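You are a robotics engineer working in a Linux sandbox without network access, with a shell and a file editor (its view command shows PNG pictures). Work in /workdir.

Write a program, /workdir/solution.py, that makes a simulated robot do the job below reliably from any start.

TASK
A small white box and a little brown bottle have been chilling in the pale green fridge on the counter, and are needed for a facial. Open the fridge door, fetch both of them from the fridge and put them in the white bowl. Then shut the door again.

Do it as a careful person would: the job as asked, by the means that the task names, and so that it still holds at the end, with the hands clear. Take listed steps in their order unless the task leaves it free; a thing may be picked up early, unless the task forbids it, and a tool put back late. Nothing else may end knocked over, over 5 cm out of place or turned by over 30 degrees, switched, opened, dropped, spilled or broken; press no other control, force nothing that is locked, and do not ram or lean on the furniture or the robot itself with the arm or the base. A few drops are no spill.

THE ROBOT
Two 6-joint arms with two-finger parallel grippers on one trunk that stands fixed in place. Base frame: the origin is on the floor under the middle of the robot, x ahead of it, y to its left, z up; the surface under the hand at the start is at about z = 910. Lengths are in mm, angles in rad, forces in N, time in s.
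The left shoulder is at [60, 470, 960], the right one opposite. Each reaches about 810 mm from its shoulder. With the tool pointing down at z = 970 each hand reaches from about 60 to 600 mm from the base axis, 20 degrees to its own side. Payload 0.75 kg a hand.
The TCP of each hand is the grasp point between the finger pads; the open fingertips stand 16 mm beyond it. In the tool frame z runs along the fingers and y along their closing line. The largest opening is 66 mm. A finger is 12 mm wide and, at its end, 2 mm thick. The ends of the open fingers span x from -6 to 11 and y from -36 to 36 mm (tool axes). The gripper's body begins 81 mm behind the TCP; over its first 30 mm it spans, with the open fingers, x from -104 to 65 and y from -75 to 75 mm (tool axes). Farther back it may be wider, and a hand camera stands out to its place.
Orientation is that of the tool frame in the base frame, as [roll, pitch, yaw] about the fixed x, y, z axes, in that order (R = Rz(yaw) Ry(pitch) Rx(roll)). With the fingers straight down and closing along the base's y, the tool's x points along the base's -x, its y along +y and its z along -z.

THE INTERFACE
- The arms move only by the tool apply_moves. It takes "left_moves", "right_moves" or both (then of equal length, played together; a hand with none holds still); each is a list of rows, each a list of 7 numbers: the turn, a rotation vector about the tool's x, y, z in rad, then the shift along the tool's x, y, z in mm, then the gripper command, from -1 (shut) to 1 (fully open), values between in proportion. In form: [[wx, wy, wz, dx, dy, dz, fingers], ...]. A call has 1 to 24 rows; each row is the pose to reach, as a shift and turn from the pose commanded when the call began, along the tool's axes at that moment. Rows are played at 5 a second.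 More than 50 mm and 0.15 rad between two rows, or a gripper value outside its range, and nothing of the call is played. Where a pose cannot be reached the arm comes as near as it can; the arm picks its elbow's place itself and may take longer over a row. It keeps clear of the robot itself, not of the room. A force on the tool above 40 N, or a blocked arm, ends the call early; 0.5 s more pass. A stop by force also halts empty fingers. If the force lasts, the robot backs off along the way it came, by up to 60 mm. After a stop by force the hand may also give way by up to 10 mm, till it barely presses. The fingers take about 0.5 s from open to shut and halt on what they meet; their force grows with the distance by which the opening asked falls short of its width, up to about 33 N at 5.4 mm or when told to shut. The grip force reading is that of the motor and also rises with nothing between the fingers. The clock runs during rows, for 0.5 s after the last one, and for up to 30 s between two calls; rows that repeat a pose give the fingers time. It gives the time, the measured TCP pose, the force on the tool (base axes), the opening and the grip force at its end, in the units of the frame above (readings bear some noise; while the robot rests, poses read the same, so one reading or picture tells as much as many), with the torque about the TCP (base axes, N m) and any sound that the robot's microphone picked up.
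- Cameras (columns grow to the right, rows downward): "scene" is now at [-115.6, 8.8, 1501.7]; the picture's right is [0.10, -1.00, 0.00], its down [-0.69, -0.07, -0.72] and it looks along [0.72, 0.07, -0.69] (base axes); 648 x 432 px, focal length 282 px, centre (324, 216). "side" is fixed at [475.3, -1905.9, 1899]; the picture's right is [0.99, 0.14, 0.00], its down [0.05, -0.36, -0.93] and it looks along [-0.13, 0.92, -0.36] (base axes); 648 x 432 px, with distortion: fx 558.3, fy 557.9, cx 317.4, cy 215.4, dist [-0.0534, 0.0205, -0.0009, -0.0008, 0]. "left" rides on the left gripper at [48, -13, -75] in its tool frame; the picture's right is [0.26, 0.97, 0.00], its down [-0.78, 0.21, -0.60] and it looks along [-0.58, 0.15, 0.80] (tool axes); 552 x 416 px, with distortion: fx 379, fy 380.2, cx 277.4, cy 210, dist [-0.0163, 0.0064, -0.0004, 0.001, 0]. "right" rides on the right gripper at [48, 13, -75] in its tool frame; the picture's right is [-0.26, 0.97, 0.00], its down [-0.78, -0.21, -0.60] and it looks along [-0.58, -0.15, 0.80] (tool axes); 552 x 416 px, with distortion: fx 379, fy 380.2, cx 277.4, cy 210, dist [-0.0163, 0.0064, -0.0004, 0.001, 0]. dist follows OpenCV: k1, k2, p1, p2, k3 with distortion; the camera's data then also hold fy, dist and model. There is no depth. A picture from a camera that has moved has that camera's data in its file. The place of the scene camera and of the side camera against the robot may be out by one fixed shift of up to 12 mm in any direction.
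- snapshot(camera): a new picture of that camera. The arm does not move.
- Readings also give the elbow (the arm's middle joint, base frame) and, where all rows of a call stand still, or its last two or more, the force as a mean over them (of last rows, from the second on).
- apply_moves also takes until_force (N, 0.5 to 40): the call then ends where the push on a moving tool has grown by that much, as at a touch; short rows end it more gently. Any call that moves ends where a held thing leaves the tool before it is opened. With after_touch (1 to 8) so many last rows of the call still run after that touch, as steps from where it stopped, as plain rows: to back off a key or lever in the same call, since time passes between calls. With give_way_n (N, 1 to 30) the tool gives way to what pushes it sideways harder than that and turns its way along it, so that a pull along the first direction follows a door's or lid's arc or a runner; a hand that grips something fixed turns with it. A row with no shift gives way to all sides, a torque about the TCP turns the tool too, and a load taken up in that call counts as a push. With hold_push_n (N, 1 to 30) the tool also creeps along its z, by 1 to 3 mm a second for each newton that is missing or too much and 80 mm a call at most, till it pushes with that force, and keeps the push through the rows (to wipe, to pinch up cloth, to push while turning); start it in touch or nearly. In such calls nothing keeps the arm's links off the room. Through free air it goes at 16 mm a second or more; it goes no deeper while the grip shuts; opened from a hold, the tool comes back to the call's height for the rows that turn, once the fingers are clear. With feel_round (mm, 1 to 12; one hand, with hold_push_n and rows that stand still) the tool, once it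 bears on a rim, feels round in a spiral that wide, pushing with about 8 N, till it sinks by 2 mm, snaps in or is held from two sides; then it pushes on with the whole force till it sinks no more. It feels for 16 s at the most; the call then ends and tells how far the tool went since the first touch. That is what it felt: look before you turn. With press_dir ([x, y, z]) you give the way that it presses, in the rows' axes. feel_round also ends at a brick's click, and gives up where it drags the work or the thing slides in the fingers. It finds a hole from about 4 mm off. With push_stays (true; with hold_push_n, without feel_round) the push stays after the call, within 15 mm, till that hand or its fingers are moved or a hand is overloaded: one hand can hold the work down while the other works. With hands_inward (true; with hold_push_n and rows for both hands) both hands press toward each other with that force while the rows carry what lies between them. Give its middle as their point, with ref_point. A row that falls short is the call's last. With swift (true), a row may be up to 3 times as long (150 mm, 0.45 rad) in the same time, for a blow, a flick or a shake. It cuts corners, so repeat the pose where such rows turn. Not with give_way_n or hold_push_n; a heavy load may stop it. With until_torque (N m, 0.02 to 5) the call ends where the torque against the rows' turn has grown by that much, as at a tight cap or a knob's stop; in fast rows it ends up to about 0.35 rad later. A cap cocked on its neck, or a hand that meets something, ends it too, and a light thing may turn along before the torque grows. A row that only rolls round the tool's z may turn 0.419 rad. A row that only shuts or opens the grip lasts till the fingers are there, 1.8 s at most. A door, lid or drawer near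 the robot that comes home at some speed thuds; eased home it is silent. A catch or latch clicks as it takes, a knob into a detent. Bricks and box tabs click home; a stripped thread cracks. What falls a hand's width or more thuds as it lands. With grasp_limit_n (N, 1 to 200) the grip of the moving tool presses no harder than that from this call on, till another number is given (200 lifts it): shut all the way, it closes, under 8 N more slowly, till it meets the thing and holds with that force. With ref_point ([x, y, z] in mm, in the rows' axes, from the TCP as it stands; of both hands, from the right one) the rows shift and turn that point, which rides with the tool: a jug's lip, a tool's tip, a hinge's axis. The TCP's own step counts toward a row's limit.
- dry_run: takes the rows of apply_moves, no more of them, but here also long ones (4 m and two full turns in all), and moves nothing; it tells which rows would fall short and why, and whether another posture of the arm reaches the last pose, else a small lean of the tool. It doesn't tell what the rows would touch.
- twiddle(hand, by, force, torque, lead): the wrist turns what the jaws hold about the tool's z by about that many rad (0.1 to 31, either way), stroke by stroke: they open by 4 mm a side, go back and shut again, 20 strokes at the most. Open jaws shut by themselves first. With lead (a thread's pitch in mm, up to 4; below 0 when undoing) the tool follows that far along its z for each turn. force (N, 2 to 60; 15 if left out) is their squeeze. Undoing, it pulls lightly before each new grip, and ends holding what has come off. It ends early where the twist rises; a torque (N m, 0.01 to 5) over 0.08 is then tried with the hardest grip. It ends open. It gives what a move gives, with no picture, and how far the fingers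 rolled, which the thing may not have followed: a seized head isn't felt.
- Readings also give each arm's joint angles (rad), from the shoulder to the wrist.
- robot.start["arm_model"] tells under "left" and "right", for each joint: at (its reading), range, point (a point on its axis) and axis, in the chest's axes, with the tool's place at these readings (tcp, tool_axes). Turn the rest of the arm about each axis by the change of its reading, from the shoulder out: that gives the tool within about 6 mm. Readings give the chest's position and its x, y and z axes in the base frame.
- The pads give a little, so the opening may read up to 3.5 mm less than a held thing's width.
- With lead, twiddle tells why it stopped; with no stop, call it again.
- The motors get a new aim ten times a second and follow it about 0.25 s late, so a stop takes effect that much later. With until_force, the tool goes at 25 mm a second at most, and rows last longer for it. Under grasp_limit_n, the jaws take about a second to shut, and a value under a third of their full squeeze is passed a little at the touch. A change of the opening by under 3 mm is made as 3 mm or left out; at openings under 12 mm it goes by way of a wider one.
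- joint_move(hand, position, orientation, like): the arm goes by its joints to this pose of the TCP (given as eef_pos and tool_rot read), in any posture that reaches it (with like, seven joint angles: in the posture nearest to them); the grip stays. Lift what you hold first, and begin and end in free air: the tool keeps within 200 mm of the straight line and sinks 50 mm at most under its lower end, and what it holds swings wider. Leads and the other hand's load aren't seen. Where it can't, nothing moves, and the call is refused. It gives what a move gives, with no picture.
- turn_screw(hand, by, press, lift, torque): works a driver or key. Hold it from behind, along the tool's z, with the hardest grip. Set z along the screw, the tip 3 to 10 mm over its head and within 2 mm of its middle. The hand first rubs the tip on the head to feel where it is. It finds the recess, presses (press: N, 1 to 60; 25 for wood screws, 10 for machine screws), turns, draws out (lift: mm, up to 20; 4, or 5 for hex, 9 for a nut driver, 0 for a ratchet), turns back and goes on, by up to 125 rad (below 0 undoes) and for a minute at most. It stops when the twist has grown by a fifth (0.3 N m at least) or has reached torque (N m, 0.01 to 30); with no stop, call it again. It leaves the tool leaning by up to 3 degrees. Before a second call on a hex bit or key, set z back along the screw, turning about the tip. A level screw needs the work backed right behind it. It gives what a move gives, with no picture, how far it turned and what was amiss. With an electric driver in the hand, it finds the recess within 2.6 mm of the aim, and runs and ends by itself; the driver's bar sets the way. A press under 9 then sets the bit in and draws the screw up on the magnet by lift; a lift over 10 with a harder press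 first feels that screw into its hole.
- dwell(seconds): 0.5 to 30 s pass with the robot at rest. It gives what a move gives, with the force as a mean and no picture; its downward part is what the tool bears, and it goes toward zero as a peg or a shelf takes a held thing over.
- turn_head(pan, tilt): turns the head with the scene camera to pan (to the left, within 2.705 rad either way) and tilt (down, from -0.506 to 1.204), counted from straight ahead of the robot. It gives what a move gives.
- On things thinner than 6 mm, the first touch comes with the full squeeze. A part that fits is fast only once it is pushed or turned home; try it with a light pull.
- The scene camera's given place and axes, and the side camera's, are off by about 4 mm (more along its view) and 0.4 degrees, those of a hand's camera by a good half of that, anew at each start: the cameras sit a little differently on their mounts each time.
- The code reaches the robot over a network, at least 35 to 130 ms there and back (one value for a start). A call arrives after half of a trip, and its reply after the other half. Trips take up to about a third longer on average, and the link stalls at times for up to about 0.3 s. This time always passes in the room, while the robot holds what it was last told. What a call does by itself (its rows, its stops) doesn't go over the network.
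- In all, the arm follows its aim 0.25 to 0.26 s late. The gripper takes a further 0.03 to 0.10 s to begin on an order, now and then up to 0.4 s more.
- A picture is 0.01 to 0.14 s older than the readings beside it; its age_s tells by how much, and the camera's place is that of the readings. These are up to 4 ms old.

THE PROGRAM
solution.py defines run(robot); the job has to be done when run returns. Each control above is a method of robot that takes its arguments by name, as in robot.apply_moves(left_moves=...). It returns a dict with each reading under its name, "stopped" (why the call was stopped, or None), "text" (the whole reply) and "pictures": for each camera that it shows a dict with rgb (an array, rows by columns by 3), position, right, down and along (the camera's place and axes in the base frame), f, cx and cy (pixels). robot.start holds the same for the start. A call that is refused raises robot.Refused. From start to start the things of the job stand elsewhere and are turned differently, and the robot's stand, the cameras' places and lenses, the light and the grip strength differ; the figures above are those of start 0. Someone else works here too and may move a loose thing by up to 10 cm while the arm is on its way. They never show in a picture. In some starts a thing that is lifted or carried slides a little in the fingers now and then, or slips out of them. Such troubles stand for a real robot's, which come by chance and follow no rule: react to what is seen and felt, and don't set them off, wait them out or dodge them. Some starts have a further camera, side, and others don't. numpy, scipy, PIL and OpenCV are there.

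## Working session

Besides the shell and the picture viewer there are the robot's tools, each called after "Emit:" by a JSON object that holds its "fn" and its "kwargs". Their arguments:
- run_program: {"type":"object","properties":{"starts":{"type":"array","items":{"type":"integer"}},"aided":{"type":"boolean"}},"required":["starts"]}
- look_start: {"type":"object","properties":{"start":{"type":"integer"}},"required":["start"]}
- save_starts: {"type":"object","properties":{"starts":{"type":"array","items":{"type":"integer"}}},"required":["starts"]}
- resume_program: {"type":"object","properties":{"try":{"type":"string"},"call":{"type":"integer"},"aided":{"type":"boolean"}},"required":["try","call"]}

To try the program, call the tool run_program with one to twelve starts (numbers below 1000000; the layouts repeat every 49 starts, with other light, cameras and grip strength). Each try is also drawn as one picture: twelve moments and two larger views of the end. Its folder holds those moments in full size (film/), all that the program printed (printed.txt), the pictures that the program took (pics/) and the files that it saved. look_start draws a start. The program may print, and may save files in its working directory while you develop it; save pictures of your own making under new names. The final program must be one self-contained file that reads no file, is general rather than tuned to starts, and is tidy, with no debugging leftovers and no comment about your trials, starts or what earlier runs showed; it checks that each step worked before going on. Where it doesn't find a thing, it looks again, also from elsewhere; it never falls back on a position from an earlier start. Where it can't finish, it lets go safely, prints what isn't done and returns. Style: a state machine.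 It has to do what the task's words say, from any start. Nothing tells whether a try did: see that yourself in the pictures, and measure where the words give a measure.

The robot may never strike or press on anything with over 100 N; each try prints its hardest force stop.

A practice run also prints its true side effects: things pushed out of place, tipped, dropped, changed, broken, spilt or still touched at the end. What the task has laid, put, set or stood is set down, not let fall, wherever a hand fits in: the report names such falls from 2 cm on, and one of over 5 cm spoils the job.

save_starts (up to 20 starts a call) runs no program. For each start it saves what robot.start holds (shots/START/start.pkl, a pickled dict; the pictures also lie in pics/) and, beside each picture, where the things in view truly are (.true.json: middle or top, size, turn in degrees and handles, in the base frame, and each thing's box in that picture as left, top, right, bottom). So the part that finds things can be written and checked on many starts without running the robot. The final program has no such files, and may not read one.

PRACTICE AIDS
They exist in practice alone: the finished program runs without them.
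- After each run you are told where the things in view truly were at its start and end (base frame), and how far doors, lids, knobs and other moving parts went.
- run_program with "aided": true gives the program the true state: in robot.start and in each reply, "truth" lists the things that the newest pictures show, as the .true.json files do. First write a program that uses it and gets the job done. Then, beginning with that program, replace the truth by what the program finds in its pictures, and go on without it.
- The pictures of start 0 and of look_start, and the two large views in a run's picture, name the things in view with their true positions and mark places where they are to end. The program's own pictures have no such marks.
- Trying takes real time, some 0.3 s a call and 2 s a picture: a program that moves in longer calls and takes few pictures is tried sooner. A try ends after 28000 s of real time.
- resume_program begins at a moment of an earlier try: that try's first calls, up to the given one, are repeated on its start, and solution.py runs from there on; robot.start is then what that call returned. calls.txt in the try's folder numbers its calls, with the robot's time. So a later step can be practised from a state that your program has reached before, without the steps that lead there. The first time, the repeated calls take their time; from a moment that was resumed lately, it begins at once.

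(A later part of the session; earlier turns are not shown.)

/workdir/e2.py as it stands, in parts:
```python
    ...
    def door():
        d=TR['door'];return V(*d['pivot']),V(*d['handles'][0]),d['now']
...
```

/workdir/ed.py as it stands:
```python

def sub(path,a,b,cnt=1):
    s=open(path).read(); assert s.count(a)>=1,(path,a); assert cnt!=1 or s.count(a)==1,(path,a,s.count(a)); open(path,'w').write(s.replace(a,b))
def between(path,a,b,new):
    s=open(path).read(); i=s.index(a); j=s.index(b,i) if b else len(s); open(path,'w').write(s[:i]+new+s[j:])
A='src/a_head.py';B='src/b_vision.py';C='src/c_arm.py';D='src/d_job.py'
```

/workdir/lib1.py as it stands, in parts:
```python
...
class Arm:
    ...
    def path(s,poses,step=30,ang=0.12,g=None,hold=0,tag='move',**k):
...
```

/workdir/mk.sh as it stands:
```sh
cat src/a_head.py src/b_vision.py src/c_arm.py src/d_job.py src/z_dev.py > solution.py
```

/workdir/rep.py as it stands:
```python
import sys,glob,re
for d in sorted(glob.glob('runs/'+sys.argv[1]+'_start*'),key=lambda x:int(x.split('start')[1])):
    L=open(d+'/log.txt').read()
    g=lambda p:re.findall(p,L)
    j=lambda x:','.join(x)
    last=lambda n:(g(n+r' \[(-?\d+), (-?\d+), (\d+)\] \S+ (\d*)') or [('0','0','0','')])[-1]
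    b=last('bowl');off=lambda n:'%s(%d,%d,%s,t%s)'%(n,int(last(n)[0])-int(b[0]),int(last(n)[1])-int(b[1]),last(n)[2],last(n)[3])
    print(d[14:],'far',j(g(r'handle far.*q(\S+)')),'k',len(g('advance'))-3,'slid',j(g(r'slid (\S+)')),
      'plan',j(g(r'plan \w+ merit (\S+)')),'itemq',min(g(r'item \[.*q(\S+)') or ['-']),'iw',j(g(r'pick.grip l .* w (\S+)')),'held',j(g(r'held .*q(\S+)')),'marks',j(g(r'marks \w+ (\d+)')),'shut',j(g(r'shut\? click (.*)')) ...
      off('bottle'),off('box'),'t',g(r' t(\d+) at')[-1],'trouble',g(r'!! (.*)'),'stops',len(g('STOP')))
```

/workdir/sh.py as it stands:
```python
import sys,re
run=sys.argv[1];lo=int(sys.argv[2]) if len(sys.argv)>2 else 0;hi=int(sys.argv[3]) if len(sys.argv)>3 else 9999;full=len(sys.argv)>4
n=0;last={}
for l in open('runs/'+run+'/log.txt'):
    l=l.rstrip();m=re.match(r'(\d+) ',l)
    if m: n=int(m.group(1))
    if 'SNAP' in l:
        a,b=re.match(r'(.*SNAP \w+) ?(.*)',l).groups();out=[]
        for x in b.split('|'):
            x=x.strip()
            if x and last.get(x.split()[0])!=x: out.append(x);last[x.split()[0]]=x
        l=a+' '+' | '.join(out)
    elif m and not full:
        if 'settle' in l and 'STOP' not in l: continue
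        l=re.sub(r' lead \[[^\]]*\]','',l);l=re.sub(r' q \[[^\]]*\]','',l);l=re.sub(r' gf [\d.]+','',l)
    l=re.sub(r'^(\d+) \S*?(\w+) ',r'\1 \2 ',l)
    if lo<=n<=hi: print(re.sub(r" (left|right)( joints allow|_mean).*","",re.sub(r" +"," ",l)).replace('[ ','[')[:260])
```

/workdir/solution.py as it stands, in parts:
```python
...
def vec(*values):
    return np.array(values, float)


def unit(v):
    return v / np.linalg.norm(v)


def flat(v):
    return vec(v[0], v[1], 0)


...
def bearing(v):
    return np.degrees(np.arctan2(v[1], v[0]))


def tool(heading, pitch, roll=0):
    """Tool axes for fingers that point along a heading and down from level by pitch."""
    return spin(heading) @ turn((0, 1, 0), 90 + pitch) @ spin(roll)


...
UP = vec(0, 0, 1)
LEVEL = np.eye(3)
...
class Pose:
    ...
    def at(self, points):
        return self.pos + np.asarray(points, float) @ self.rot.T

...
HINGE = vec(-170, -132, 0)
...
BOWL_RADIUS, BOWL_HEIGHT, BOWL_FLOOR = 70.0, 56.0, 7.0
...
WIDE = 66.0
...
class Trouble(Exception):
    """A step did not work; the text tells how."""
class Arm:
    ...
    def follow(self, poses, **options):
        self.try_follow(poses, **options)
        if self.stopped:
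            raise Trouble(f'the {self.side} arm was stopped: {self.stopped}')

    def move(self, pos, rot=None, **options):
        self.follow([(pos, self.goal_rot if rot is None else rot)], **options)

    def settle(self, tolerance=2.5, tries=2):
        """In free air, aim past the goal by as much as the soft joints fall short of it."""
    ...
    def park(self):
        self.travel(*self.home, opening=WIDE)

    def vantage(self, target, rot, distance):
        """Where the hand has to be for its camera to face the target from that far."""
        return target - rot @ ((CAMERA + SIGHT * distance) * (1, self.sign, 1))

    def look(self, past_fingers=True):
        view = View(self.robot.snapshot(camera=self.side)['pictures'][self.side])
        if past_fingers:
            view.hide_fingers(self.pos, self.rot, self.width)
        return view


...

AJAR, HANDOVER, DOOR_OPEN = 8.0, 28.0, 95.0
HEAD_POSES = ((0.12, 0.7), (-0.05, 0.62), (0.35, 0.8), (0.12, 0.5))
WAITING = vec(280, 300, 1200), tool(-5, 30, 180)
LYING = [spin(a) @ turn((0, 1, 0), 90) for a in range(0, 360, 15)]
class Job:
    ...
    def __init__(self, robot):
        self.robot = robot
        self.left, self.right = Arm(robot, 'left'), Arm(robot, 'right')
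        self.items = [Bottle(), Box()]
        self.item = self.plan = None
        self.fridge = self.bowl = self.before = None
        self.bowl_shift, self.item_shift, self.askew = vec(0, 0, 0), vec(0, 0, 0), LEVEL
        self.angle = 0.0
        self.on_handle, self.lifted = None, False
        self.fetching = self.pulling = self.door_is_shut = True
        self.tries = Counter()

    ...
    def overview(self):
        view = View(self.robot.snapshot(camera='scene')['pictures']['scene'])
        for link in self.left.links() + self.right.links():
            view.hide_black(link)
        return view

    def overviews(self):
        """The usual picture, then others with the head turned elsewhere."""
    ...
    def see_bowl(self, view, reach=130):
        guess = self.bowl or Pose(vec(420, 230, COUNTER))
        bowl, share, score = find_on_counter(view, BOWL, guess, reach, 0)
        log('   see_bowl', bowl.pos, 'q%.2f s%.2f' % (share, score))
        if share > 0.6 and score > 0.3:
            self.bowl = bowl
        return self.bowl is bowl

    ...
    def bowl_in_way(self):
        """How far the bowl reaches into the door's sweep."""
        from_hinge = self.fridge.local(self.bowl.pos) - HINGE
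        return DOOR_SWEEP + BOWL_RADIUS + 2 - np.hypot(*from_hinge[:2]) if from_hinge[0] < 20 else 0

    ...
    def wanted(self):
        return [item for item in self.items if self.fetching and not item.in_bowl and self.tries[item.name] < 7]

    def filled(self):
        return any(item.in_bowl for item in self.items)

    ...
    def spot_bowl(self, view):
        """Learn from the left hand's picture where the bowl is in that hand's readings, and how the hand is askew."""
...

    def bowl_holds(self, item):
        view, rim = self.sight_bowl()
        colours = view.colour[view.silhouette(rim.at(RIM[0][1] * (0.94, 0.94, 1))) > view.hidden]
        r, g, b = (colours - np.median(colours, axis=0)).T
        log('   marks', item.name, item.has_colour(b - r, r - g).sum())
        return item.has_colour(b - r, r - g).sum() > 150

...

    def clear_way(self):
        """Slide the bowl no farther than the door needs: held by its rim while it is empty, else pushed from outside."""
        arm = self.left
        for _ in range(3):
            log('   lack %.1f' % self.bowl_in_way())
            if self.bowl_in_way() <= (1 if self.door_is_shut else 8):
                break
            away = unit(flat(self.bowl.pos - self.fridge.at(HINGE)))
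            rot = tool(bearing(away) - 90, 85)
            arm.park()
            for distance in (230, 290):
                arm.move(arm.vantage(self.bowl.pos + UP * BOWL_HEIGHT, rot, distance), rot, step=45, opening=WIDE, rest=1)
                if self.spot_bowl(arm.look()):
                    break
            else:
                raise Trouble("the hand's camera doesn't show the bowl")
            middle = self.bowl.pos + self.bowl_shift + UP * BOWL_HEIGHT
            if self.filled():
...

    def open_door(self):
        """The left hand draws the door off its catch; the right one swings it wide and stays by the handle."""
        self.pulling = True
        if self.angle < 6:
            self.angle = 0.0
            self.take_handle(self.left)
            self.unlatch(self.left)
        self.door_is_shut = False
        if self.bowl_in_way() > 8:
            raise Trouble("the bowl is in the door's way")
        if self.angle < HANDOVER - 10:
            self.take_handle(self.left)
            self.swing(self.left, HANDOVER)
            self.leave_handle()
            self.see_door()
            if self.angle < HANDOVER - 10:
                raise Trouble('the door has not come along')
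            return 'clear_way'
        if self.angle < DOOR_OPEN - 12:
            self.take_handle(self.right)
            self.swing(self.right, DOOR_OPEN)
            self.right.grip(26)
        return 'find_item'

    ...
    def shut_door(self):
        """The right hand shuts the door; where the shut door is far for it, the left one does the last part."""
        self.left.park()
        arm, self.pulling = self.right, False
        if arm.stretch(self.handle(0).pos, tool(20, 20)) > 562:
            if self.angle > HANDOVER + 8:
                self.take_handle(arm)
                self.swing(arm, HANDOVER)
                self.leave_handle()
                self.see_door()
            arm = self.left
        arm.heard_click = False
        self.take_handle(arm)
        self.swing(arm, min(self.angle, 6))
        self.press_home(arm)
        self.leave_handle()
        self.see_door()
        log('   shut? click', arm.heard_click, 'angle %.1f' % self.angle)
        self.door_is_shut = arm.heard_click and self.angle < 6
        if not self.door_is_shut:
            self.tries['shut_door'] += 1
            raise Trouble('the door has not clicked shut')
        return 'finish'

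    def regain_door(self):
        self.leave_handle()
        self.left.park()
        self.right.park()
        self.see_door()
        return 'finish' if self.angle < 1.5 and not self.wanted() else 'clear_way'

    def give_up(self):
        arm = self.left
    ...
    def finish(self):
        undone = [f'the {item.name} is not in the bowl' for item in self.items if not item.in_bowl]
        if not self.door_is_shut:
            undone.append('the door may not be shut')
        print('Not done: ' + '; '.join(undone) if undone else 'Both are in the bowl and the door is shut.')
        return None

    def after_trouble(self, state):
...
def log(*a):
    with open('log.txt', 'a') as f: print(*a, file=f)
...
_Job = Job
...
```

Emit:
{"fn": "run_program", "kwargs": {"starts": [138,108,127,146,124,142], "aided": true}}

```text
start 138: the program ran to its end; ended at 202 s after 175 calls; force stops 0; side effects: none; picture: runs/032_start138/film.png
truly, at the start (base frame, mm): skincare fridge door middle [563.0, 51.0, 1070.0], turned to 0.0 degrees (shut 0.0, open 115.0); manicure soak bowl middle [482.0, 227.0, 938.0], turned 106.0 degrees; cooling globe middle [500.0, 510.0, 972.0], turned 90.0 degrees
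truly, at the end (base frame, mm): skincare fridge door middle [561.0, 52.0, 1070.0], turned to 0.0 degrees (shut 0.0, open 115.0); lavender oil bottle middle [492.0, 249.0, 961.0], turned 109.0 degrees; manicure soak bowl middle [476.0, 253.0, 938.0], turned 106.0 degrees; eye gel box middle [454.0, 249.0, 966.0], turned 91.0 degrees; cooling globe middle [500.0, 510.0, 972.0], turned 90.0 degrees; coconut oil bottle middle [530.0, 610.0, 979.0], turned -90.0 degrees; almond oil bottle middle [530.0, 710.0, 979.0], turned -90.0 degrees; cooling globe middle [620.0, 510.0, 972.0], turned 90.0 degrees
truly, parts that move: skincare fridge door turns from 0 (shut) to 115 (open) degrees: 0 at the start, 0 to 96.3 on the way, 0 at the end; jade roller stone turns from 0 (shut) to 360 (open) degrees: 1.6 at the start, 1.6 to 1.6 on the way, 1.6 at the end; skincare fridge power switch turns from -10 (shut) to 10 (open) degrees: -10 at the start, -10 to -10 on the way, -10 at the end
Both are in the bowl and the door is shut.

start 108: the program ran to its end; ended at 175 s after 152 calls; force stops 0; side effects: none; picture: runs/032_start108/film.png
truly, at the start (base frame, mm): skincare fridge door middle [463.0, -149.0, 1070.0], turned to 0.0 degrees (shut 0.0, open 115.0); manicure soak bowl middle [345.0, 131.0, 938.0], turned 146.0 degrees; eye gel box middle [500.0, -170.0, 1010.0], turned 90.0 degrees; almond oil bottle middle [430.0, 510.0, 979.0], turned -90.0 degrees; coconut oil bottle middle [430.0, 410.0, 979.0], turned -90.0 degrees; cooling globe middle [400.0, 310.0, 972.0], turned 90.0 degrees; teal wax pot middle [400.0, 630.0, 954.0], turned 90.0 degrees; skincare fridge power switch middle [530.0, -289.0, 960.0], turned to -10.0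 degrees (shut -10.0, open 10.0); cooling globe middle [520.0, 310.0, 972.0], turned 90.0 degrees; skincare fridge middle [620.0, -150.0, 1065.0], turned -90.0 degrees; massage oil warmer power switch middle [626.0, 455.0, 945.0], turned to -10.0 degrees (shut -10.0, open 10.0); massage oil warmer middle [680.0, 450.0, 965.0], turned -90.0 degrees
truly, at the end (base frame, mm): skincare fridge door middle [459.0, -146.0, 1070.0], turned to 0.0 degrees (shut 0.0, open 115.0); lavender oil bottle middle [360.0, 124.0, 960.0], turned 86.0 degrees; manicure soak bowl middle [345.0, 131.0, 938.0], turned 146.0 degrees; eye gel box middle [327.0, 141.0, 966.0], turned 98.0 degrees; coconut oil bottle middle [430.0, 410.0, 979.0], turned -90.0 degrees; almond oil bottle middle [430.0, 510.0, 979.0], turned -90.0 degrees; cooling globe middle [400.0, 310.0, 972.0], turned 90.0 degrees; teal wax pot middle [400.0, 630.0, 954.0], turned 90.0 degrees; skincare fridge power switch middle [523.0, -287.0, 960.0], turned to -10.0 degrees (shut -10.0, open 10.0); cooling globe middle [520.0, 310.0, 972.0], turned 90.0 degrees
truly, parts that move: skincare fridge door turns from 0 (shut) to 115 (open) degrees: 0 at the start, 0 to 95.8 on the way, 0 at the end; skincare fridge power switch turns from -10 (shut) to 10 (open) degrees: -10 at the start, -10 to -10 on the way, -10 at the end; massage oil warmer power switch turns from -10 (shut) to 10 (open) degrees: -10 at the start, -10 to -10 on the way, -10 at the end; jade roller stone turns from 0 (shut) to 360 (open) degrees: 1.6 at the start, 1.6 to 1.6 on the way, 1.6 at the end
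Both are in the bowl and the door is shut.

start 127: the program ran to its end; ended at 173 s after 147 calls; force stops 0; side effects: none; picture: runs/032_start127/film.png
truly, at the start (base frame, mm): skincare fridge door middle [513.0, -99.0, 1070.0], turned to 0.0 degrees (shut 0.0, open 115.0); manicure soak bowl middle [405.0, 193.0, 938.0], turned -114.0 degrees; coconut oil bottle middle [480.0, 460.0, 979.0], turned -90.0 degrees; almond oil bottle middle [480.0, 560.0, 979.0], turned -90.0 degrees; cooling globe middle [450.0, 360.0, 972.0], turned 90.0 degrees; teal wax pot middle [450.0, 680.0, 954.0], turned 90.0 degrees; skincare fridge power switch middle [580.0, -239.0, 960.0], turned to -10.0 degrees (shut -10.0, open 10.0); cooling globe middle [570.0, 360.0, 972.0], turned 90.0 degrees; skincare fridge middle [670.0, -100.0, 1065.0], turned -90.0 degrees; massage oil warmer power switch middle [676.0, 505.0, 945.0], turned to -10.0 degrees (shut -10.0, open 10.0); jade roller stone middle [600.0, 245.0, 921.0], turned to 1.6 degrees (shut 0.0, open 360.0)
truly, at the end (base frame, mm): skincare fridge door middle [509.0, -91.0, 1070.0], turned to 0.0 degrees (shut 0.0, open 115.0); lavender oil bottle middle [426.0, 191.0, 960.0], turned 96.0 degrees; manicure soak bowl middle [405.0, 193.0, 938.0], turned -114.0 degrees; eye gel box middle [389.0, 200.0, 966.0], turned 117.0 degrees; coconut oil bottle middle [480.0, 460.0, 979.0], turned -90.0 degrees; cooling globe middle [450.0, 360.0, 972.0], turned 90.0 degrees; almond oil bottle middle [480.0, 560.0, 979.0], turned -90.0 degrees; teal wax pot middle [450.0, 680.0, 954.0], turned 90.0 degrees; cooling globe middle [570.0, 360.0, 972.0], turned 90.0 degrees; skincare fridge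 power switch middle [572.0, -233.0, 960.0], turned to -10.0 degrees (shut -10.0, open 10.0)
truly, parts that move: skincare fridge door turns from 0 (shut) to 115 (open) degrees: 0 at the start, 0 to 96.2 on the way, 0 at the end; skincare fridge power switch turns from -10 (shut) to 10 (open) degrees: -10 at the start, -10 to -10 on the way, -10 at the end; massage oil warmer power switch turns from -10 (shut) to 10 (open) degrees: -10 at the start, -10 to -10 on the way, -10 at the end; jade roller stone turns from 0 (shut) to 360 (open) degrees: 1.6 at the start, 1.6 to 1.6 on the way, 1.6 at the end
Both are in the bowl and the door is shut.

start 146: the program ran to its end; ended at 239 s after 191 calls; force stops 0; side effects: soak bowl was pushed out of place; picture: runs/032_start146/film.png
truly, at the start (base frame, mm): skincare fridge door middle [563.0, 51.0, 1070.0], turned to 0.0 degrees (shut 0.0, open 115.0); manicure soak bowl middle [463.0, 212.0, 938.0], turned -107.0 degrees
truly, at the end (base frame, mm): skincare fridge door middle [562.0, 51.0, 1070.0], turned to 0.0 degrees (shut 0.0, open 115.0); lavender oil bottle middle [386.0, 215.0, 961.0], turned 90.0 degrees; manicure soak bowl middle [368.0, 220.0, 938.0], turned -118.0 degrees; eye gel box middle [352.0, 229.0, 966.0], turned 70.0 degrees; cooling globe middle [500.0, 510.0, 972.0], turned 90.0 degrees; coconut oil bottle middle [530.0, 610.0, 979.0], turned -90.0 degrees; almond oil bottle middle [530.0, 710.0, 979.0], turned -90.0 degrees; cooling globe middle [620.0, 510.0, 972.0], turned 90.0 degrees
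truly, parts that move: skincare fridge door turns from 0 (shut) to 115 (open) degrees: 0 at the start, 0 to 95.9 on the way, 0 at the end; jade roller stone turns from 0 (shut) to 360 (open) degrees: 1.6 at the start, 1.6 to 1.6 on the way, 1.6 at the end; third warming counter cupboard door turns from 0 (shut) to 94 (open) degrees: 0 at the start, 0 to 0 on the way, 0 at the end; massage oil warmer power switch turns from -10 (shut) to 10 (open) degrees: -10 at the start, -10 to -10 on the way, -10 at the end; top right warming counter drawer slides from 0 (shut) to 475 (open) mm: 0 at the start, 0 to 0 on the way, 0 at the end
Both are in the bowl and the door is shut.

start 124: the program ran to its end; ended at 211 s after 184 calls; force stops 1, the hardest at 40 N; side effects: soak bowl was pushed out of place; picture: runs/032_start124/film.png
truly, at the start (base frame, mm): skincare fridge door middle [563.0, 51.0, 1070.0], turned to 0.0 degrees (shut 0.0, open 115.0); manicure soak bowl middle [487.0, 214.0, 938.0], turned 103.0 degrees; cooling globe middle [500.0, 510.0, 972.0], turned 90.0 degrees
truly, at the end (base frame, mm): skincare fridge door middle [562.0, 51.0, 1070.0], turned to 0.0 degrees (shut 0.0, open 115.0); manicure soak bowl middle [452.0, 258.0, 938.0], turned 78.0 degrees; eye gel box middle [436.0, 257.0, 966.0], turned 90.0 degrees; cooling globe middle [500.0, 510.0, 972.0], turned 90.0 degrees; coconut oil bottle middle [530.0, 610.0, 979.0], turned -90.0 degrees; almond oil bottle middle [530.0, 710.0, 979.0], turned -90.0 degrees; cooling globe middle [620.0, 510.0, 972.0], turned 90.0 degrees
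truly, parts that move: skincare fridge door turns from 0 (shut) to 115 (open) degrees: 0 at the start, 0 to 96 on the way, 0 at the end; jade roller stone turns from 0 (shut) to 360 (open) degrees: 1.6 at the start, 1.6 to 1.6 on the way, 1.6 at the end; skincare fridge power switch turns from -10 (shut) to 10 (open) degrees: -10 at the start, -10 to -10 on the way, -10 at the end
Both are in the bowl and the door is shut.

start 142: the program ran to its end; ended at 185 s after 152 calls; force stops 6, the hardest at 40 N; side effects: none; picture: runs/032_start142/film.png
truly, at the start (base frame, mm): skincare fridge door middle [513.0, -99.0, 1070.0], turned to 0.0 degrees (shut 0.0, open 115.0); manicure soak bowl middle [376.0, 141.0, 938.0], turned -4.0 degrees; coconut oil bottle middle [480.0, 460.0, 979.0], turned -90.0 degrees; almond oil bottle middle [480.0, 560.0, 979.0], turned -90.0 degrees; cooling globe middle [450.0, 360.0, 972.0], turned 90.0 degrees; teal wax pot middle [450.0, 680.0, 954.0], turned 90.0 degrees; cooling globe middle [570.0, 360.0, 972.0], turned 90.0 degrees; massage oil warmer power switch middle [676.0, 505.0, 945.0], turned to -10.0 degrees (shut -10.0, open 10.0); jade roller stone middle [600.0, 245.0, 921.0], turned to 1.6 degrees (shut 0.0, open 360.0)
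truly, at the end (base frame, mm): skincare fridge door middle [511.0, -98.0, 1070.0], turned to 0.0 degrees (shut 0.0, open 115.0); lavender oil bottle middle [404.0, 138.0, 960.0], turned 92.0 degrees; manicure soak bowl middle [376.0, 141.0, 938.0], turned -4.0 degrees; eye gel box middle [362.0, 145.0, 966.0], turned 116.0 degrees; coconut oil bottle middle [480.0, 460.0, 979.0], turned -90.0 degrees; cooling globe middle [450.0, 360.0, 972.0], turned 90.0 degrees; almond oil bottle middle [480.0, 560.0, 979.0], turned -90.0 degrees; teal wax pot middle [450.0, 680.0, 954.0], turned 90.0 degrees; cooling globe middle [570.0, 360.0, 972.0], turned 90.0 degrees
truly, parts that move: skincare fridge door turns from 0 (shut) to 115 (open) degrees: 0 at the start, 0 to 96.2 on the way, 0 at the end; massage oil warmer power switch turns from -10 (shut) to 10 (open) degrees: -10 at the start, -10 to -10 on the way, -10 at the end; jade roller stone turns from 0 (shut) to 360 (open) degrees: 1.6 at the start, 1.6 to 1.6 on the way, 1.6 at the end; skincare fridge power switch turns from -10 (shut) to 10 (open) degrees: -10 at the start, -10 to -10 on the way, -10 at the end
Both are in the bowl and the door is shut.
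```

```bash
cd /workdir; python3 rep.py 032; for s in 146 124 138; do echo == $s; python3 sh.py 032_start$s 11 46 full | sed 's/ gf [0-9.]*//; s/ q \[.*\]//' | cut -c1-190 | awk '/== open_door/{exit} {print}'; done
```

```text
108 far 0.83,0.93 k 10 slid 0.4 plan 4.3,-8.4 itemq 0.56 iw 26.2,43.2 held 0.47,0.50,0.59,0.58 marks 1175,1191 shut True angle 0.4 bottle(15,-7,960,t) box(-18,10,966,t) t 175 trouble [] stops 0
124 far 0.79,0.78,0.93 k 16 slid 1.1 plan 7.5,15.4 itemq 0.58 iw 11.2,36.2 held 0.51,0.46,0.67,0.69 marks 1272,1804 shut True angle 0.2 bottle(19,4,960,t) box(-16,-1,966,t) t 211 trouble [] stops 1
127 far 0.74,0.92 k 11 slid 0.1 plan 4.0,-1.7 itemq 0.65 iw 13.5,44.1 held 0.53,0.47,0.54,0.54 marks 1722,1038 shut True angle 0.3 bottle(21,-2,960,t) box(-16,7,966,t) t 173 trouble [] stops 0
138 far 0.80,0.81,0.96 k 11 slid 1.2 plan 7.9,15.3 itemq 0.58 iw 11.2,35.1 held 0.47,0.38,0.72,0.66 marks 1371,1571 shut True angle 0.7 bottle(16,-4,961,t) box(-22,-4,966,t) t 202 trouble [] stops 0
142 far 0.81,0.96 k 11 slid 0.2 plan 2.2,-7.6 itemq 0.57 iw 11.0,43.1 held 0.53,0.50,0.56,0.53 marks 1302,908 shut True angle 0.4 bottle(28,-3,960,t) box(-14,4,966,t) t 185 trouble [] stops 6
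146 far 0.83,0.94,0.86 k 10 slid 0.4 plan 6.8,15.6 itemq 0.62 iw 11.3,35.7 held 0.59,0.48,0.73,0.70 marks 1285,1719 shut True angle -1.1 bottle(18,-5,961,t) box(-16,9,966,t) t 239 trouble [] stops 0
== 146
11 joint_move l t15 at [259.1 449.6 1200.8] err [-20.9 149.6 0.8] lead [0. 0. 4.] F [-5.8 -0.9 -11.9] w 66.1
12 clear_way l t17 at [360.4 170.7 1064.8] err [-1.9 1.5 -2.3] lead [0. 0. 4.] F [-10.2 11.6 -6.7] w 66.1
13 look SNAP left 
 spot_bowl [6.6 0. -0.2] [-1.9 2.2 0. ] q0.95
14 clear_way l t19 at [422. 297.4 1036.5] err [1.8 -3.1 -8.9] lead [0. 0. 4.] F [14.2 -5.8 4.7] w 36.0
15 clear_way l t21 at [435.9 281.2 961.4] err [1.5 0.7 2.6] lead [0. 0. 4.] F [2.1 0.8 6.5] w 36.0
16 settle l t22 at [433.9 280.6 958.3] err [-0.5 0.1 -0.5] lead [-1.2 -0.5 1.9] F [3.5 -0.3 5.4] w 36.0
17 grip l t24 at [432.7 280.7 956.4] err [-1.7 0.2 -2.4] lead [-1.2 -0.5 1.9] F [-7. 3.5 0.5] w 0.0
18 clear_way l t26 at [422.8 314.8 954.3] err [-0.7 -2.1 -4.5] lead [-1.2 -0.5 9.9] F [14.6 -5.8 -2.3] w 0.0
19 overview SNAP scene bowl [420, 145, 938] -108.0
 see_bowl [405. 150.4 910. ] q1.00 s0.70
20 clear_way l t30 at [398.8 395.2 958.8] err [-1.1 -1.1 0. ] lead [-1.2 -0.5 9.9] F [12.9 -3. -0.4] w 0.0
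21 overview SNAP scene 
 see_bowl [405. 150.6 910. ] q1.00 s0.70
22 clear_way l t34 at [376.5 475.2 959.5] err [0.2 -0.4 0.7] lead [-1.2 -0.5 9.9] F [12.1 0.9 -2.4] w 0.0
23 overview SNAP scene 
 see_bowl [405.1 150.5 910. ] q1.00 s0.70
24 grip l t36 at [376.2 475.1 959.5] err [-0.1 -0.5 0.7] lead [-1.2 -0.5 9.9] F [11.1 1.6 -2.6] w 36.0
25 clear_way l t37 at [358.2 497.8 1061. ] err [-0.8 -2.2 -3.6] lead [-1.2 -0.5 9.9] F [2.6 -0.7 -7.8] w 36.0
26 travel l t38 at [264.6 449.9 1194.2] err [4.6 -0.1 -5.8] lead [0. 0. 4.] F [0.9 0.5 -7. ] w 66.1
27 overview SNAP scene 
 see_bowl [405. 150.5 910. ] q1.00 s0.70
 lack 79.8
28 travel l t40 at [263.9 449.6 1195.1] err [3.9 -0.4 -4.9] lead [0. 0. 4.] F [3.3 1.2 -7.3] w 66.1
29 clear_way l t42 at [333.7 86.4 1065. ] err [0.2 1.4 -2.1] lead [0. 0. 4.] F [-11. 17.6 -9.7] w 66.1
30 look SNAP left 
 spot_bowl [5.4 -1.6 -0.4] [-1.5 2.3 0. ] q0.91
31 clear_way l t44 at [359.7 220.7 1036.6] err [0.5 -2.2 -8.6] lead [0. 0. 4.] F [11.2 -11.2 4.9] w 38.0
32 clear_way l t46 at [376.8 207.2 962.6] err [-0.7 0.6 4. ] lead [0. 0. 4.] F [-0.2 -1.7 6.9] w 35.1
33 settle l t47 at [377.4 206.9 959.5] err [-0.1 0.3 0.9] lead [0.6 -0.5 0.8] F [0.5 -0.7 6.4] w 35.1
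34 grip l t50 at [378.1 206. 958.4] err [0.6 -0.6 -0.2] lead [0.6 -0.5 0.8] F [2.4 -1.2 6.7] w 2.6
35 clear_way l t54 at [337.2 276.6 959.1] err [0.7 -2. 0.5] lead [0.6 -0.5 8.8] F [10.9 -9.6 -1.8] w 2.6
36 overview SNAP scene bowl [368, 220, 938] -118.0
 see_bowl [352.9 224.3 910. ] q1.00 s0.60
37 grip l t55 at [335.7 278.1 957.9] err [-0.8 -0.5 -0.7] lead [0.6 -0.5 8.8] F [10. -7.6 0.4] w 35.7
38 clear_way l t57 at [313.9 298.2 1059. ] err [-0.2 -0.3 -5.5] lead [0.6 -0.5 8.8] F [0.7 -2.1 -6.6] w 35.7
39 travel l t58 at [266.7 447.6 1196.6] err [6.7 -2.4 -3.4] lead [0. 0. 4.] F [1.7 -1.8 -6.8] w 65.8
40 overview SNAP scene 
 see_bowl [352.6 224.8 910. ] q0.98 s0.70
 lack -10.8
== 124
11 joint_move l t14 at [259.6 449.6 1200.2] err [-20.4 149.6 0.2] lead [0. 0. 4.] F [-7. -0.4 -12. ] w 66.0
12 clear_way l t16 at [398.1 184.3 1064.6] err [-0.7 2.5 -2.5] lead [0. 0. 4.] F [-13.6 14.1 -10.5] w 66.0
13 look SNAP left 
 spot_bowl [-6.4 -1.6 -0.4] [-2.7 0.6 -0. ] q0.87
14 clear_way l t18 at [457.7 305.3 1034.6] err [2.8 -1.3 -10.6] lead [0. 0. 4.] F [17.8 -7. 5.2] w 36.0
15 clear_way l t20 at [467.3 287.2 962.1] err [0. 1.7 3.5] lead [0. 0. 4.] F [2.2 0.2 6.5] w 36.0
16 settle l t21 at [467. 285.6 958.5] err [-0.3 0.1 -0.1] lead [-0. -1.4 1.2] F [3.3 0.1 6.9] w 36.0
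17 grip l t23 at [466.9 283.2 958.1] err [-0.4 -2.3 -0.5] lead [-0. -1.4 1.2] F [1.2 -0.8 4.5] w 3.8
18 clear_way l t26 at [460.3 320. 958. ] err [1.4 -6.1 -0.6] lead [-0. -1.4 9.2] F [15.5 -7. 2.5] w 3.0
19 overview SNAP scene bowl [452, 258, 938] 78.0
 see_bowl [451.8 265.5 910. ] q1.00 s0.63
20 grip l t27 at [459.6 323.6 957.3] err [0.7 -2.5 -1.3] lead [-0. -1.4 9.2] F [8.9 -3. -0.4] w 36.0
21 clear_way l t28 at [443.9 348.5 1054. ] err [0.1 -3.4 -10.4] lead [-0. -1.4 9.2] F [0.1 -2.1 -8.6] w 36.0
22 travel l t30 at [264.1 449.2 1195.6] err [4.1 -0.8 -4.4] lead [0. 0. 4.] F [2.1 -2.3 -9.1] w 66.0
23 overview SNAP scene 
 see_bowl [452.6 267.6 910. ] q1.00 s0.70
 lack -14.1
== 138
11 joint_move l t14 at [258.9 450. 1200.7] err [-21.1 150. 0.7] lead [0. 0. 4.] F [-7.9 -0.4 -15.6] w 66.0
12 clear_way l t16 at [394.1 187.6 1065.2] err [-1.6 1.4 -1.9] lead [0. 0. 4.] F [-14.3 14.6 -11.2] w 66.0
13 look SNAP left 
 spot_bowl [-2.6 -4.7 -1.5] [-1.5 -0.4 0. ] q0.88
14 clear_way l t18 at [455.9 306.7 1031.8] err [0.2 -1.1 -12.3] lead [0. 0. 4.] F [19. -6.5 7. ] w 35.9
15 clear_way l t20 at [467.1 289.4 961.2] err [-1. 2.8 3.7] lead [0. 0. 4.] F [3.1 -0.4 8.9] w 35.9
16 settle l t21 at [467.1 286.6 957. ] err [-1. -0. -0.5] lead [0.8 -2.2 1. ] F [-0.2 1.3 6. ] w 35.9
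17 grip l t23 at [467. 286. 954.9] err [-1.1 -0.6 -2.6] lead [0.8 -2.2 1. ] F [-8.2 2.9 0.1] w 4.7
18 clear_way l t25 at [463.9 307.1 954.6] err [1.3 -5.9 -2.9] lead [0.8 -2.2 9. ] F [16.1 -8.9 0.6] w 4.7
19 overview SNAP scene bowl [477, 246, 938] 105.0
 see_bowl [478.7 245.4 910. ] q0.97 s0.61
20 clear_way l t26 at [462.3 314.3 954.7] err [1.1 -5.7 -2.8] lead [0.8 -2.2 9. ] F [16.9 -7.8 1.6] w 4.7
21 overview SNAP scene bowl [476, 253, 938] 106.0
 see_bowl [477.9 252.4 910. ] q0.97 s0.61
22 grip l t28 at [462.1 316.5 953.8] err [0.9 -3.5 -3.7] lead [0.8 -2.2 9. ] F [14.6 -5.8 1.1] w 35.9
23 clear_way l t29 at [448.4 343.1 1051.7] err [2.3 -2.8 -11.6] lead [0.8 -2.2 9. ] F [-0.4 -0.9 -10.2] w 35.9
24 travel l t31 at [265.4 445.9 1196.5] err [5.4 -4.1 -3.5] lead [0. 0. 4.] F [1.8 -2.2 -9.8] w 65.8
25 overview SNAP scene 
 see_bowl [478.7 254.2 910. ] q1.00 s0.70
 lack -4.5
```

```bash
cd /workdir; cp -r src src_032; cat > /tmp/e.py <<'E'
import sys; sys.path.insert(0,'/workdir')
from ed import *
between(D,"    def clear_way(self):","    def open_door(self):",'''    def clear_way(self):
        """Slide the bowl out of the door's sweep, no farther than is needed."""
        for _ in range(5):
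            log('   lack %.1f' % self.bowl_in_way())
            if self.bowl_in_way() <= (1 if self.door_is_shut else 8):
                return 'open_door' if self.wanted() else 'shut_door'
            self.slide_bowl(unit(flat(self.bowl.pos - self.fridge.at(HINGE))), self.bowl_in_way() + 3)
        raise Trouble("the bowl stays in the door's way")

''')
sub(D,"    def bowl_holds(self, item):",'''    def slide_bowl(self, way, distance):
        """Slide the bowl with the shut fingers: from within while it is empty, else from outside. Leaves off if it is moved meanwhile."""
        arm, origin = self.left, self.bowl.pos
        rot = tool(bearing(way) % 180 - 90, 85)
        arm.park()
        for height in (230, 290):
            arm.move(arm.vantage(origin + UP * BOWL_HEIGHT, rot, height), rot, step=45, opening=WIDE, rest=1)
            if self.spot_bowl(arm.look()):
                break
        else:
            raise Trouble("the hand's camera doesn't show the bowl")
        start = origin + self.bowl_shift + UP * BOWL_HEIGHT + way * (-92 if self.filled() else 42)
        arm.follow([(start + UP * 100, rot), (start + UP * 35, rot)], opening=0, rest=1)
        if self.see_bowl(self.overview()) and np.linalg.norm(self.bowl.pos - origin) < 12:
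            arm.move(start, step=20, rest=1)
            arm.settle()
            arm.lead = arm.lead + UP * 8
            rest = distance
            for _ in range(4):
                arm.move(arm.goal + way * rest, step=6, rest=1)
                seen = self.see_bowl(self.overview())
                rest = distance - (self.bowl.pos - origin) @ way
                if not (seen and 2.5 < rest < 25):
                    break
            went = self.bowl.pos - origin
            self.bowl_slid = self.bowl_slid + (went if np.linalg.norm(went - way * distance) < 30 else way * distance)
            log('   bowl slid', self.bowl_slid)
        arm.follow([(arm.goal - way * 15, rot), (arm.goal - way * 15 + UP * 120, rot)], step=25)
        arm.park()
        if not any(self.see_bowl(view) for view in self.overviews()):
            raise Trouble("I can't see the bowl")

    def bowl_holds(self, item):''')
sub(D,"""        self.bowl_shift, self.item_shift, self.askew = vec(0, 0, 0), vec(0, 0, 0), LEVEL
""","""        self.bowl_shift = self.item_shift = self.bowl_slid = vec(0, 0, 0)
        self.askew = LEVEL
""")
sub(D,"""            raise Trouble('the door has not clicked shut')
        return 'finish'
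""","""            raise Trouble('the door has not clicked shut')
        return 'return_bowl'

    def return_bowl(self):
        \"\"\"Slide the bowl back if it had to go far for the door.\"\"\"
        for _ in range(4):
            distance = np.linalg.norm(self.bowl_slid)
            if distance > OUT_OF_PLACE:
                self.slide_bowl(-self.bowl_slid / distance, distance - 20)
        return 'finish'
""")
sub(D,"return 'finish' if self.angle < 1.5 and not self.wanted() else 'clear_way'","return 'return_bowl' if self.angle < 1.5 and not self.wanted() else 'clear_way'")
sub(D,"AJAR, HANDOVER, DOOR_OPEN = 8.0, 28.0, 95.0\n","AJAR, HANDOVER, DOOR_OPEN = 8.0, 28.0, 95.0\nOUT_OF_PLACE = 43.0\n")
sub(D,"""            undone.append('the door may not be shut')
""","""            undone.append('the door may not be shut')
        if np.linalg.norm(self.bowl_slid) > OUT_OF_PLACE:
            undone.append('the bowl is not back in its place')
""")
E
python3 /tmp/e.py && sh mk.sh && cat > x8.py <<'E'


# DEV: force a long slide of the bowl
_biw = _Job.bowl_in_way
def _more(self):
    return _biw(self) + EXTRA.get(round(self.robot.start['right_eef_pos'][0]), 45) * (self.door_is_shut and bool(self.wanted()))
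EXTRA = {}
_Job.bowl_in_way = _more
E
cat x8.py >> solution.py; python3 -c "import solution"
```

```text
(no output)
```

Emit:
{"fn": "run_program", "kwargs": {"starts": [146,124,89], "aided": true}}

```text
start 146: the program ran to its end; ended at 225 s after 187 calls; force stops 0; side effects: none; picture: runs/033_start146/film.png
truly, at the start (base frame, mm): skincare fridge door middle [563.0, 51.0, 1070.0], turned to 0.0 degrees (shut 0.0, open 115.0); manicure soak bowl middle [463.0, 212.0, 938.0], turned -107.0 degrees
truly, at the end (base frame, mm): skincare fridge door middle [563.0, 51.0, 1070.0], turned to 0.0 degrees (shut 0.0, open 115.0); manicure soak bowl middle [495.0, 300.0, 938.0], turned -111.0 degrees; eye gel box middle [476.0, 296.0, 966.0], turned 94.0 degrees; cooling globe middle [500.0, 510.0, 972.0], turned 90.0 degrees; coconut oil bottle middle [530.0, 610.0, 979.0], turned -90.0 degrees; almond oil bottle middle [530.0, 710.0, 979.0], turned -90.0 degrees; cooling globe middle [620.0, 510.0, 972.0], turned 90.0 degrees
truly, parts that move: skincare fridge door turns from 0 (shut) to 115 (open) degrees: 0 at the start, 0 to 95.7 on the way, 0 at the end; jade roller stone turns from 0 (shut) to 360 (open) degrees: 1.6 at the start, 1.6 to 1.6 on the way, 1.6 at the end; massage oil warmer power switch turns from -10 (shut) to 10 (open) degrees: -10 at the start, -10 to -10 on the way, -10 at the end
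Both are in the bowl and the door is shut.

start 124: the program ran to its end; ended at 221 s after 194 calls; force stops 0; side effects: none; picture: runs/033_start124/film.png
truly, at the start (base frame, mm): skincare fridge door middle [563.0, 51.0, 1070.0], turned to 0.0 degrees (shut 0.0, open 115.0); manicure soak bowl middle [487.0, 214.0, 938.0], turned 103.0 degrees; cooling globe middle [500.0, 510.0, 972.0], turned 90.0 degrees
truly, at the end (base frame, mm): skincare fridge door middle [562.0, 51.0, 1070.0], turned to 0.0 degrees (shut 0.0, open 115.0); lavender oil bottle middle [491.0, 266.0, 960.0], turned 109.0 degrees; manicure soak bowl middle [471.0, 262.0, 938.0], turned 98.0 degrees; eye gel box middle [458.0, 263.0, 966.0], turned 96.0 degrees; cooling globe middle [500.0, 510.0, 972.0], turned 90.0 degrees; coconut oil bottle middle [530.0, 610.0, 979.0], turned -90.0 degrees; almond oil bottle middle [530.0, 710.0, 979.0], turned -90.0 degrees; cooling globe middle [620.0, 510.0, 972.0], turned 90.0 degrees
truly, parts that move: skincare fridge door turns from 0 (shut) to 115 (open) degrees: 0 at the start, 0 to 96.2 on the way, 0 at the end; jade roller stone turns from 0 (shut) to 360 (open) degrees: 1.6 at the start, 1.6 to 1.6 on the way, 1.6 at the end; skincare fridge power switch turns from -10 (shut) to 10 (open) degrees: -10 at the start, -10 to -10 on the way, -10 at the end; massage oil warmer power switch turns from -10 (shut) to 10 (open) degrees: -10 at the start, -10 to -10 on the way, -10 at the end
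Both are in the bowl and the door is shut.

start 89: the program ran to its end; ended at 234 s after 206 calls; force stops 0; side effects: none; picture: runs/033_start89/film.png
truly, at the start (base frame, mm): skincare fridge door middle [563.0, 51.0, 1070.0], turned to 0.0 degrees (shut 0.0, open 115.0); manicure soak bowl middle [482.0, 227.0, 938.0], turned 106.0 degrees; cooling globe middle [500.0, 510.0, 972.0], turned 90.0 degrees
truly, at the end (base frame, mm): skincare fridge door middle [562.0, 51.0, 1070.0], turned to 0.0 degrees (shut 0.0, open 115.0); lavender oil bottle middle [497.0, 243.0, 960.0], turned 102.0 degrees; manicure soak bowl middle [478.0, 248.0, 938.0], turned 102.0 degrees; eye gel box middle [463.0, 241.0, 966.0], turned 92.0 degrees; cooling globe middle [500.0, 510.0, 972.0], turned 90.0 degrees; coconut oil bottle middle [530.0, 610.0, 979.0], turned -90.0 degrees; almond oil bottle middle [530.0, 710.0, 979.0], turned -90.0 degrees; cooling globe middle [620.0, 510.0, 972.0], turned 90.0 degrees
truly, parts that move: skincare fridge door turns from 0 (shut) to 115 (open) degrees: 0 at the start, 0 to 95.8 on the way, 0 at the end; jade roller stone turns from 0 (shut) to 360 (open) degrees: 1.6 at the start, 1.6 to 1.6 on the way, 1.6 at the end; skincare fridge power switch turns from -10 (shut) to 10 (open) degrees: -10 at the start, -10 to -10 on the way, -10 at the end; massage oil warmer power switch turns from -10 (shut) to 10 (open) degrees: -10 at the start, -10 to -10 on the way, -10 at the end
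Both are in the bowl and the door is shut.
```

```bash
cd /workdir; python3 rep.py 033; for s in 146 124 89; do echo == $s; python3 sh.py 033_start$s | grep -E "slide_bowl|bowl slid|lack|SNAP.*bowl \[|== return" | cut -c1-150; done
```

```text
89 far 0.79,0.74,0.93 k 11 slid [-17.3,0.2,[-5.2 plan 6.3,15.6 itemq 0.57 iw 11.6,35.2 held 0.53,0.46,0.68,0.63 marks 1392,2050 shut True angle -1.0 bottle(19,-5,960,t) box(-15,-7,966,t) t 234 trouble [] stops 0
124 far 0.81,0.80,0.77 k 15 slid [-28.6,1.6,[-6.6 plan 7.3,15.2 itemq 0.58 iw 11.8,36.0 held 0.51,0.46,0.73,0.69 marks 1312,1814 shut True angle 0.1 bottle(20,4,960,t) box(-13,1,966,t) t 221 trouble [] stops 0
146 far 0.80,0.96,0.91 k 10 slid [-8.,0.3 plan 6.7,15.6 itemq 0.59 iw 11.9,36.0 held 0.51,0.41,0.74,0.69 marks 1428,2007 shut True angle -1.1 bottle(18,4,961,t) box(-19,-4,966,t) t 224 trouble [] stops 0
== 146
4 overview SNAP scene door [563, 51, 1070] 0.0 | bowl [463, 212, 938] -107.0
 lack 80.0
12 slide_bowl l t17 at [360. 170. 1064.6] err [-2.1 0.9 -2.5] F [-10.5 13.3 -7.8] w 66.1
14 slide_bowl l t20 at [438.9 256. 1003. ] err [-2.5 -0.9 2.2] F [3. -2.5 6.8] w 0.0
15 overview SNAP scene bowl [504, 282, 938] -108.0
16 slide_bowl l t21 at [447. 242.3 1117.7] err [1.3 -0.2 -3.1] F [-16.4 11. -11.6] w 0.0
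 lack 19.8
20 slide_bowl l t27 at [396.1 255.3 1064.3] err [-1.3 1.5 -2.8] F [-11.2 8.3 -6. ] w 65.5
22 slide_bowl l t29 at [489.6 327.8 1002.5] err [-0.3 -0.6 1.7] F [1.8 -1.8 6.7] w 0.0
24 slide_bowl l t30 at [489.1 327.8 968.2] err [-0.8 -0.6 2.4] F [1.8 -1.3 6.2] w 0.0
26 slide_bowl l t33 at [487.1 348.5 958.7] err [-0. -2.6 -7.1] F [16.6 -7.2 0.3] w 0.0
27 overview SNAP scene bowl [499, 292, 943] -111.0 7
28 slide_bowl l t35 at [486.4 357.9 959.6] err [0.3 -1.6 -6.2] F [18.3 -7. 3. ] w 0.0
29 overview SNAP scene bowl [494, 301, 941] -113.0 5
 bowl slid [-8. 21.3 0. ]
30 slide_bowl l t37 at [488.8 345. 1082.8] err [0.9 0.3 -3. ] F [-9.4 2.2 -8.5] w 0.0
32 overview SNAP scene bowl [495, 300, 938] -111.0
 lack 0.8
 lack -44.3
 lack -43.0
== return_bowl
== 124
4 overview SNAP scene door [563, 51, 1070] 0.0 | bowl [487, 214, 938] 103.0
 lack 83.4
12 slide_bowl l t16 at [398.7 184.8 1064.6] err [-0. 3. -2.5] F [-13. 13.7 -9.9] w 66.0
14 slide_bowl l t19 at [472.6 261.3 1003.4] err [-0. -0.1 2.6] F [3.8 -3.4 7.5] w 0.0
16 slide_bowl l t20 at [472.1 260.7 967.9] err [-0.5 -0.7 2.1] F [3. -2.3 5.9] w 0.0
17 slide_bowl l t24 at [454.8 343.3 963. ] err [-0.3 -2.6 -2.8] F [17.4 -7.3 2.7] w 0.0
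18 overview SNAP scene bowl [460, 289, 938] 99.0
19 slide_bowl l t25 at [452.9 349.8 963.4] err [-0.9 -2.7 -2.4] F [16.9 -7.7 2.9] w 0.0
20 overview SNAP scene bowl [459, 296, 938] 100.0
 bowl slid [-28.6 82.2 0. ]
21 slide_bowl l t27 at [458.4 338.6 1082.5] err [1.6 0.8 -3.3] F [-7.7 2.9 -9.5] w 0.0
 lack -4.3
 lack -49.2
 lack -46.2
== return_bowl
184 slide_bowl l t210 at [374.9 257.6 1065.4] err [-2.1 3.4 -1.7] F [-11.2 9.4 -6.1] w 66.0
186 slide_bowl l t212 at [421.9 386.6 1000.9] err [0.1 -1.2 0.8] F [7. -2.6 5.6] w 0.0
188 slide_bowl l t214 at [421.1 386.6 969.8] err [-0.7 -1.2 4.7] F [2.3 -1.2 6.6] w 0.0
190 slide_bowl l t218 at [441.7 328.9 968.2] err [-2.1 4.5 3.1] F [-15.4 8.1 -4.3] w 0.0
191 overview SNAP scene bowl [471, 262, 938] 98.0 | bottle [491, 266, 960] 109.0 | box [458, 263, 966] 96.0
 bowl slid [-6.6 18.9 0. ]
192 slide_bowl l t219 at [440.9 338.8 1076.3] err [2. 0.2 -8.8] F [-4.3 1.4 -8.4] w 0.0
== 89
4 overview SNAP scene door [563, 51, 1070] 0.0 | bowl [482, 227, 938] 106.0
 lack 70.8
12 slide_bowl l t16 at [398.3 191.8 1063.5] err [2.8 4.7 -3.6] F [-15.2 14.9 -11. ] w 66.0
14 slide_bowl l t19 at [473.8 258.8 1001.1] err [1.1 0.3 1.3] F [6.9 -3. 7.3] w 0.0
16 slide_bowl l t20 at [472.3 259.3 967.2] err [-0.4 0.8 2.4] F [4.4 -1.9 7.3] w 0.0
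18 slide_bowl l t24 at [458.1 327.2 959.5] err [0.4 -3.5 -5.3] F [17.9 -8.8 3.5] w 0.0
19 overview SNAP scene bowl [470, 277, 938] 105.0
20 slide_bowl l t26 at [453.2 349.5 960.8] err [-0.1 -2.5 -4. ] F [18.6 -8.4 2.5] w 0.0
21 overview SNAP scene bowl [465, 299, 938] 105.0
 bowl slid [-17.3 71.6 0. ]
22 slide_bowl l t28 at [457.7 337.1 1080.9] err [1.3 -0.2 -3.9] F [-6.5 3.2 -9. ] w 0.0
 lack -3.6
 lack -48.6
 lack -47.6
== return_bowl
194 slide_bowl l t221 at [378.8 258.4 1066.9] err [-1.1 1.6 -0.2] F [-12.8 9.6 -6.1] w 65.6
196 slide_bowl l t224 at [442.2 378.2 1004.4] err [-0.8 -0.4 4.5] F [3.1 -1.3 7.9] w 0.0
198 slide_bowl l t225 at [441.9 378. 968.8] err [-1.1 -0.6 3.9] F [2.9 0.4 7.8] w 0.0
200 slide_bowl l t229 at [455.5 332.8 970.4] err [-0.1 6.4 5.5] F [-15.8 10.1 -3.4] w 0.0
201 overview SNAP scene bowl [475, 263, 938] 103.0 | bottle [494, 257, 961] 103.0 | box [460, 255, 966] 92.0
202 slide_bowl l t230 at [458.3 317.8 971.6] err [-0.9 6.4 6.7] F [-16.1 10.6 -1.9] w 0.0
203 overview SNAP scene bowl [478, 249, 938] 102.0 | bottle [497, 243, 961] 102.0 | box [463, 241, 966] 92.0
 bowl slid [-5.2 20.5 0. ]
204 slide_bowl l t232 at [458.1 326.1 1077.3] err [2.4 0.1 -7.6] F [-7. 3.1 -10.3] w 0.0
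206 overview SNAP scene bowl [478, 248, 938] 102.0 | bottle [497, 243, 960] 102.0
```

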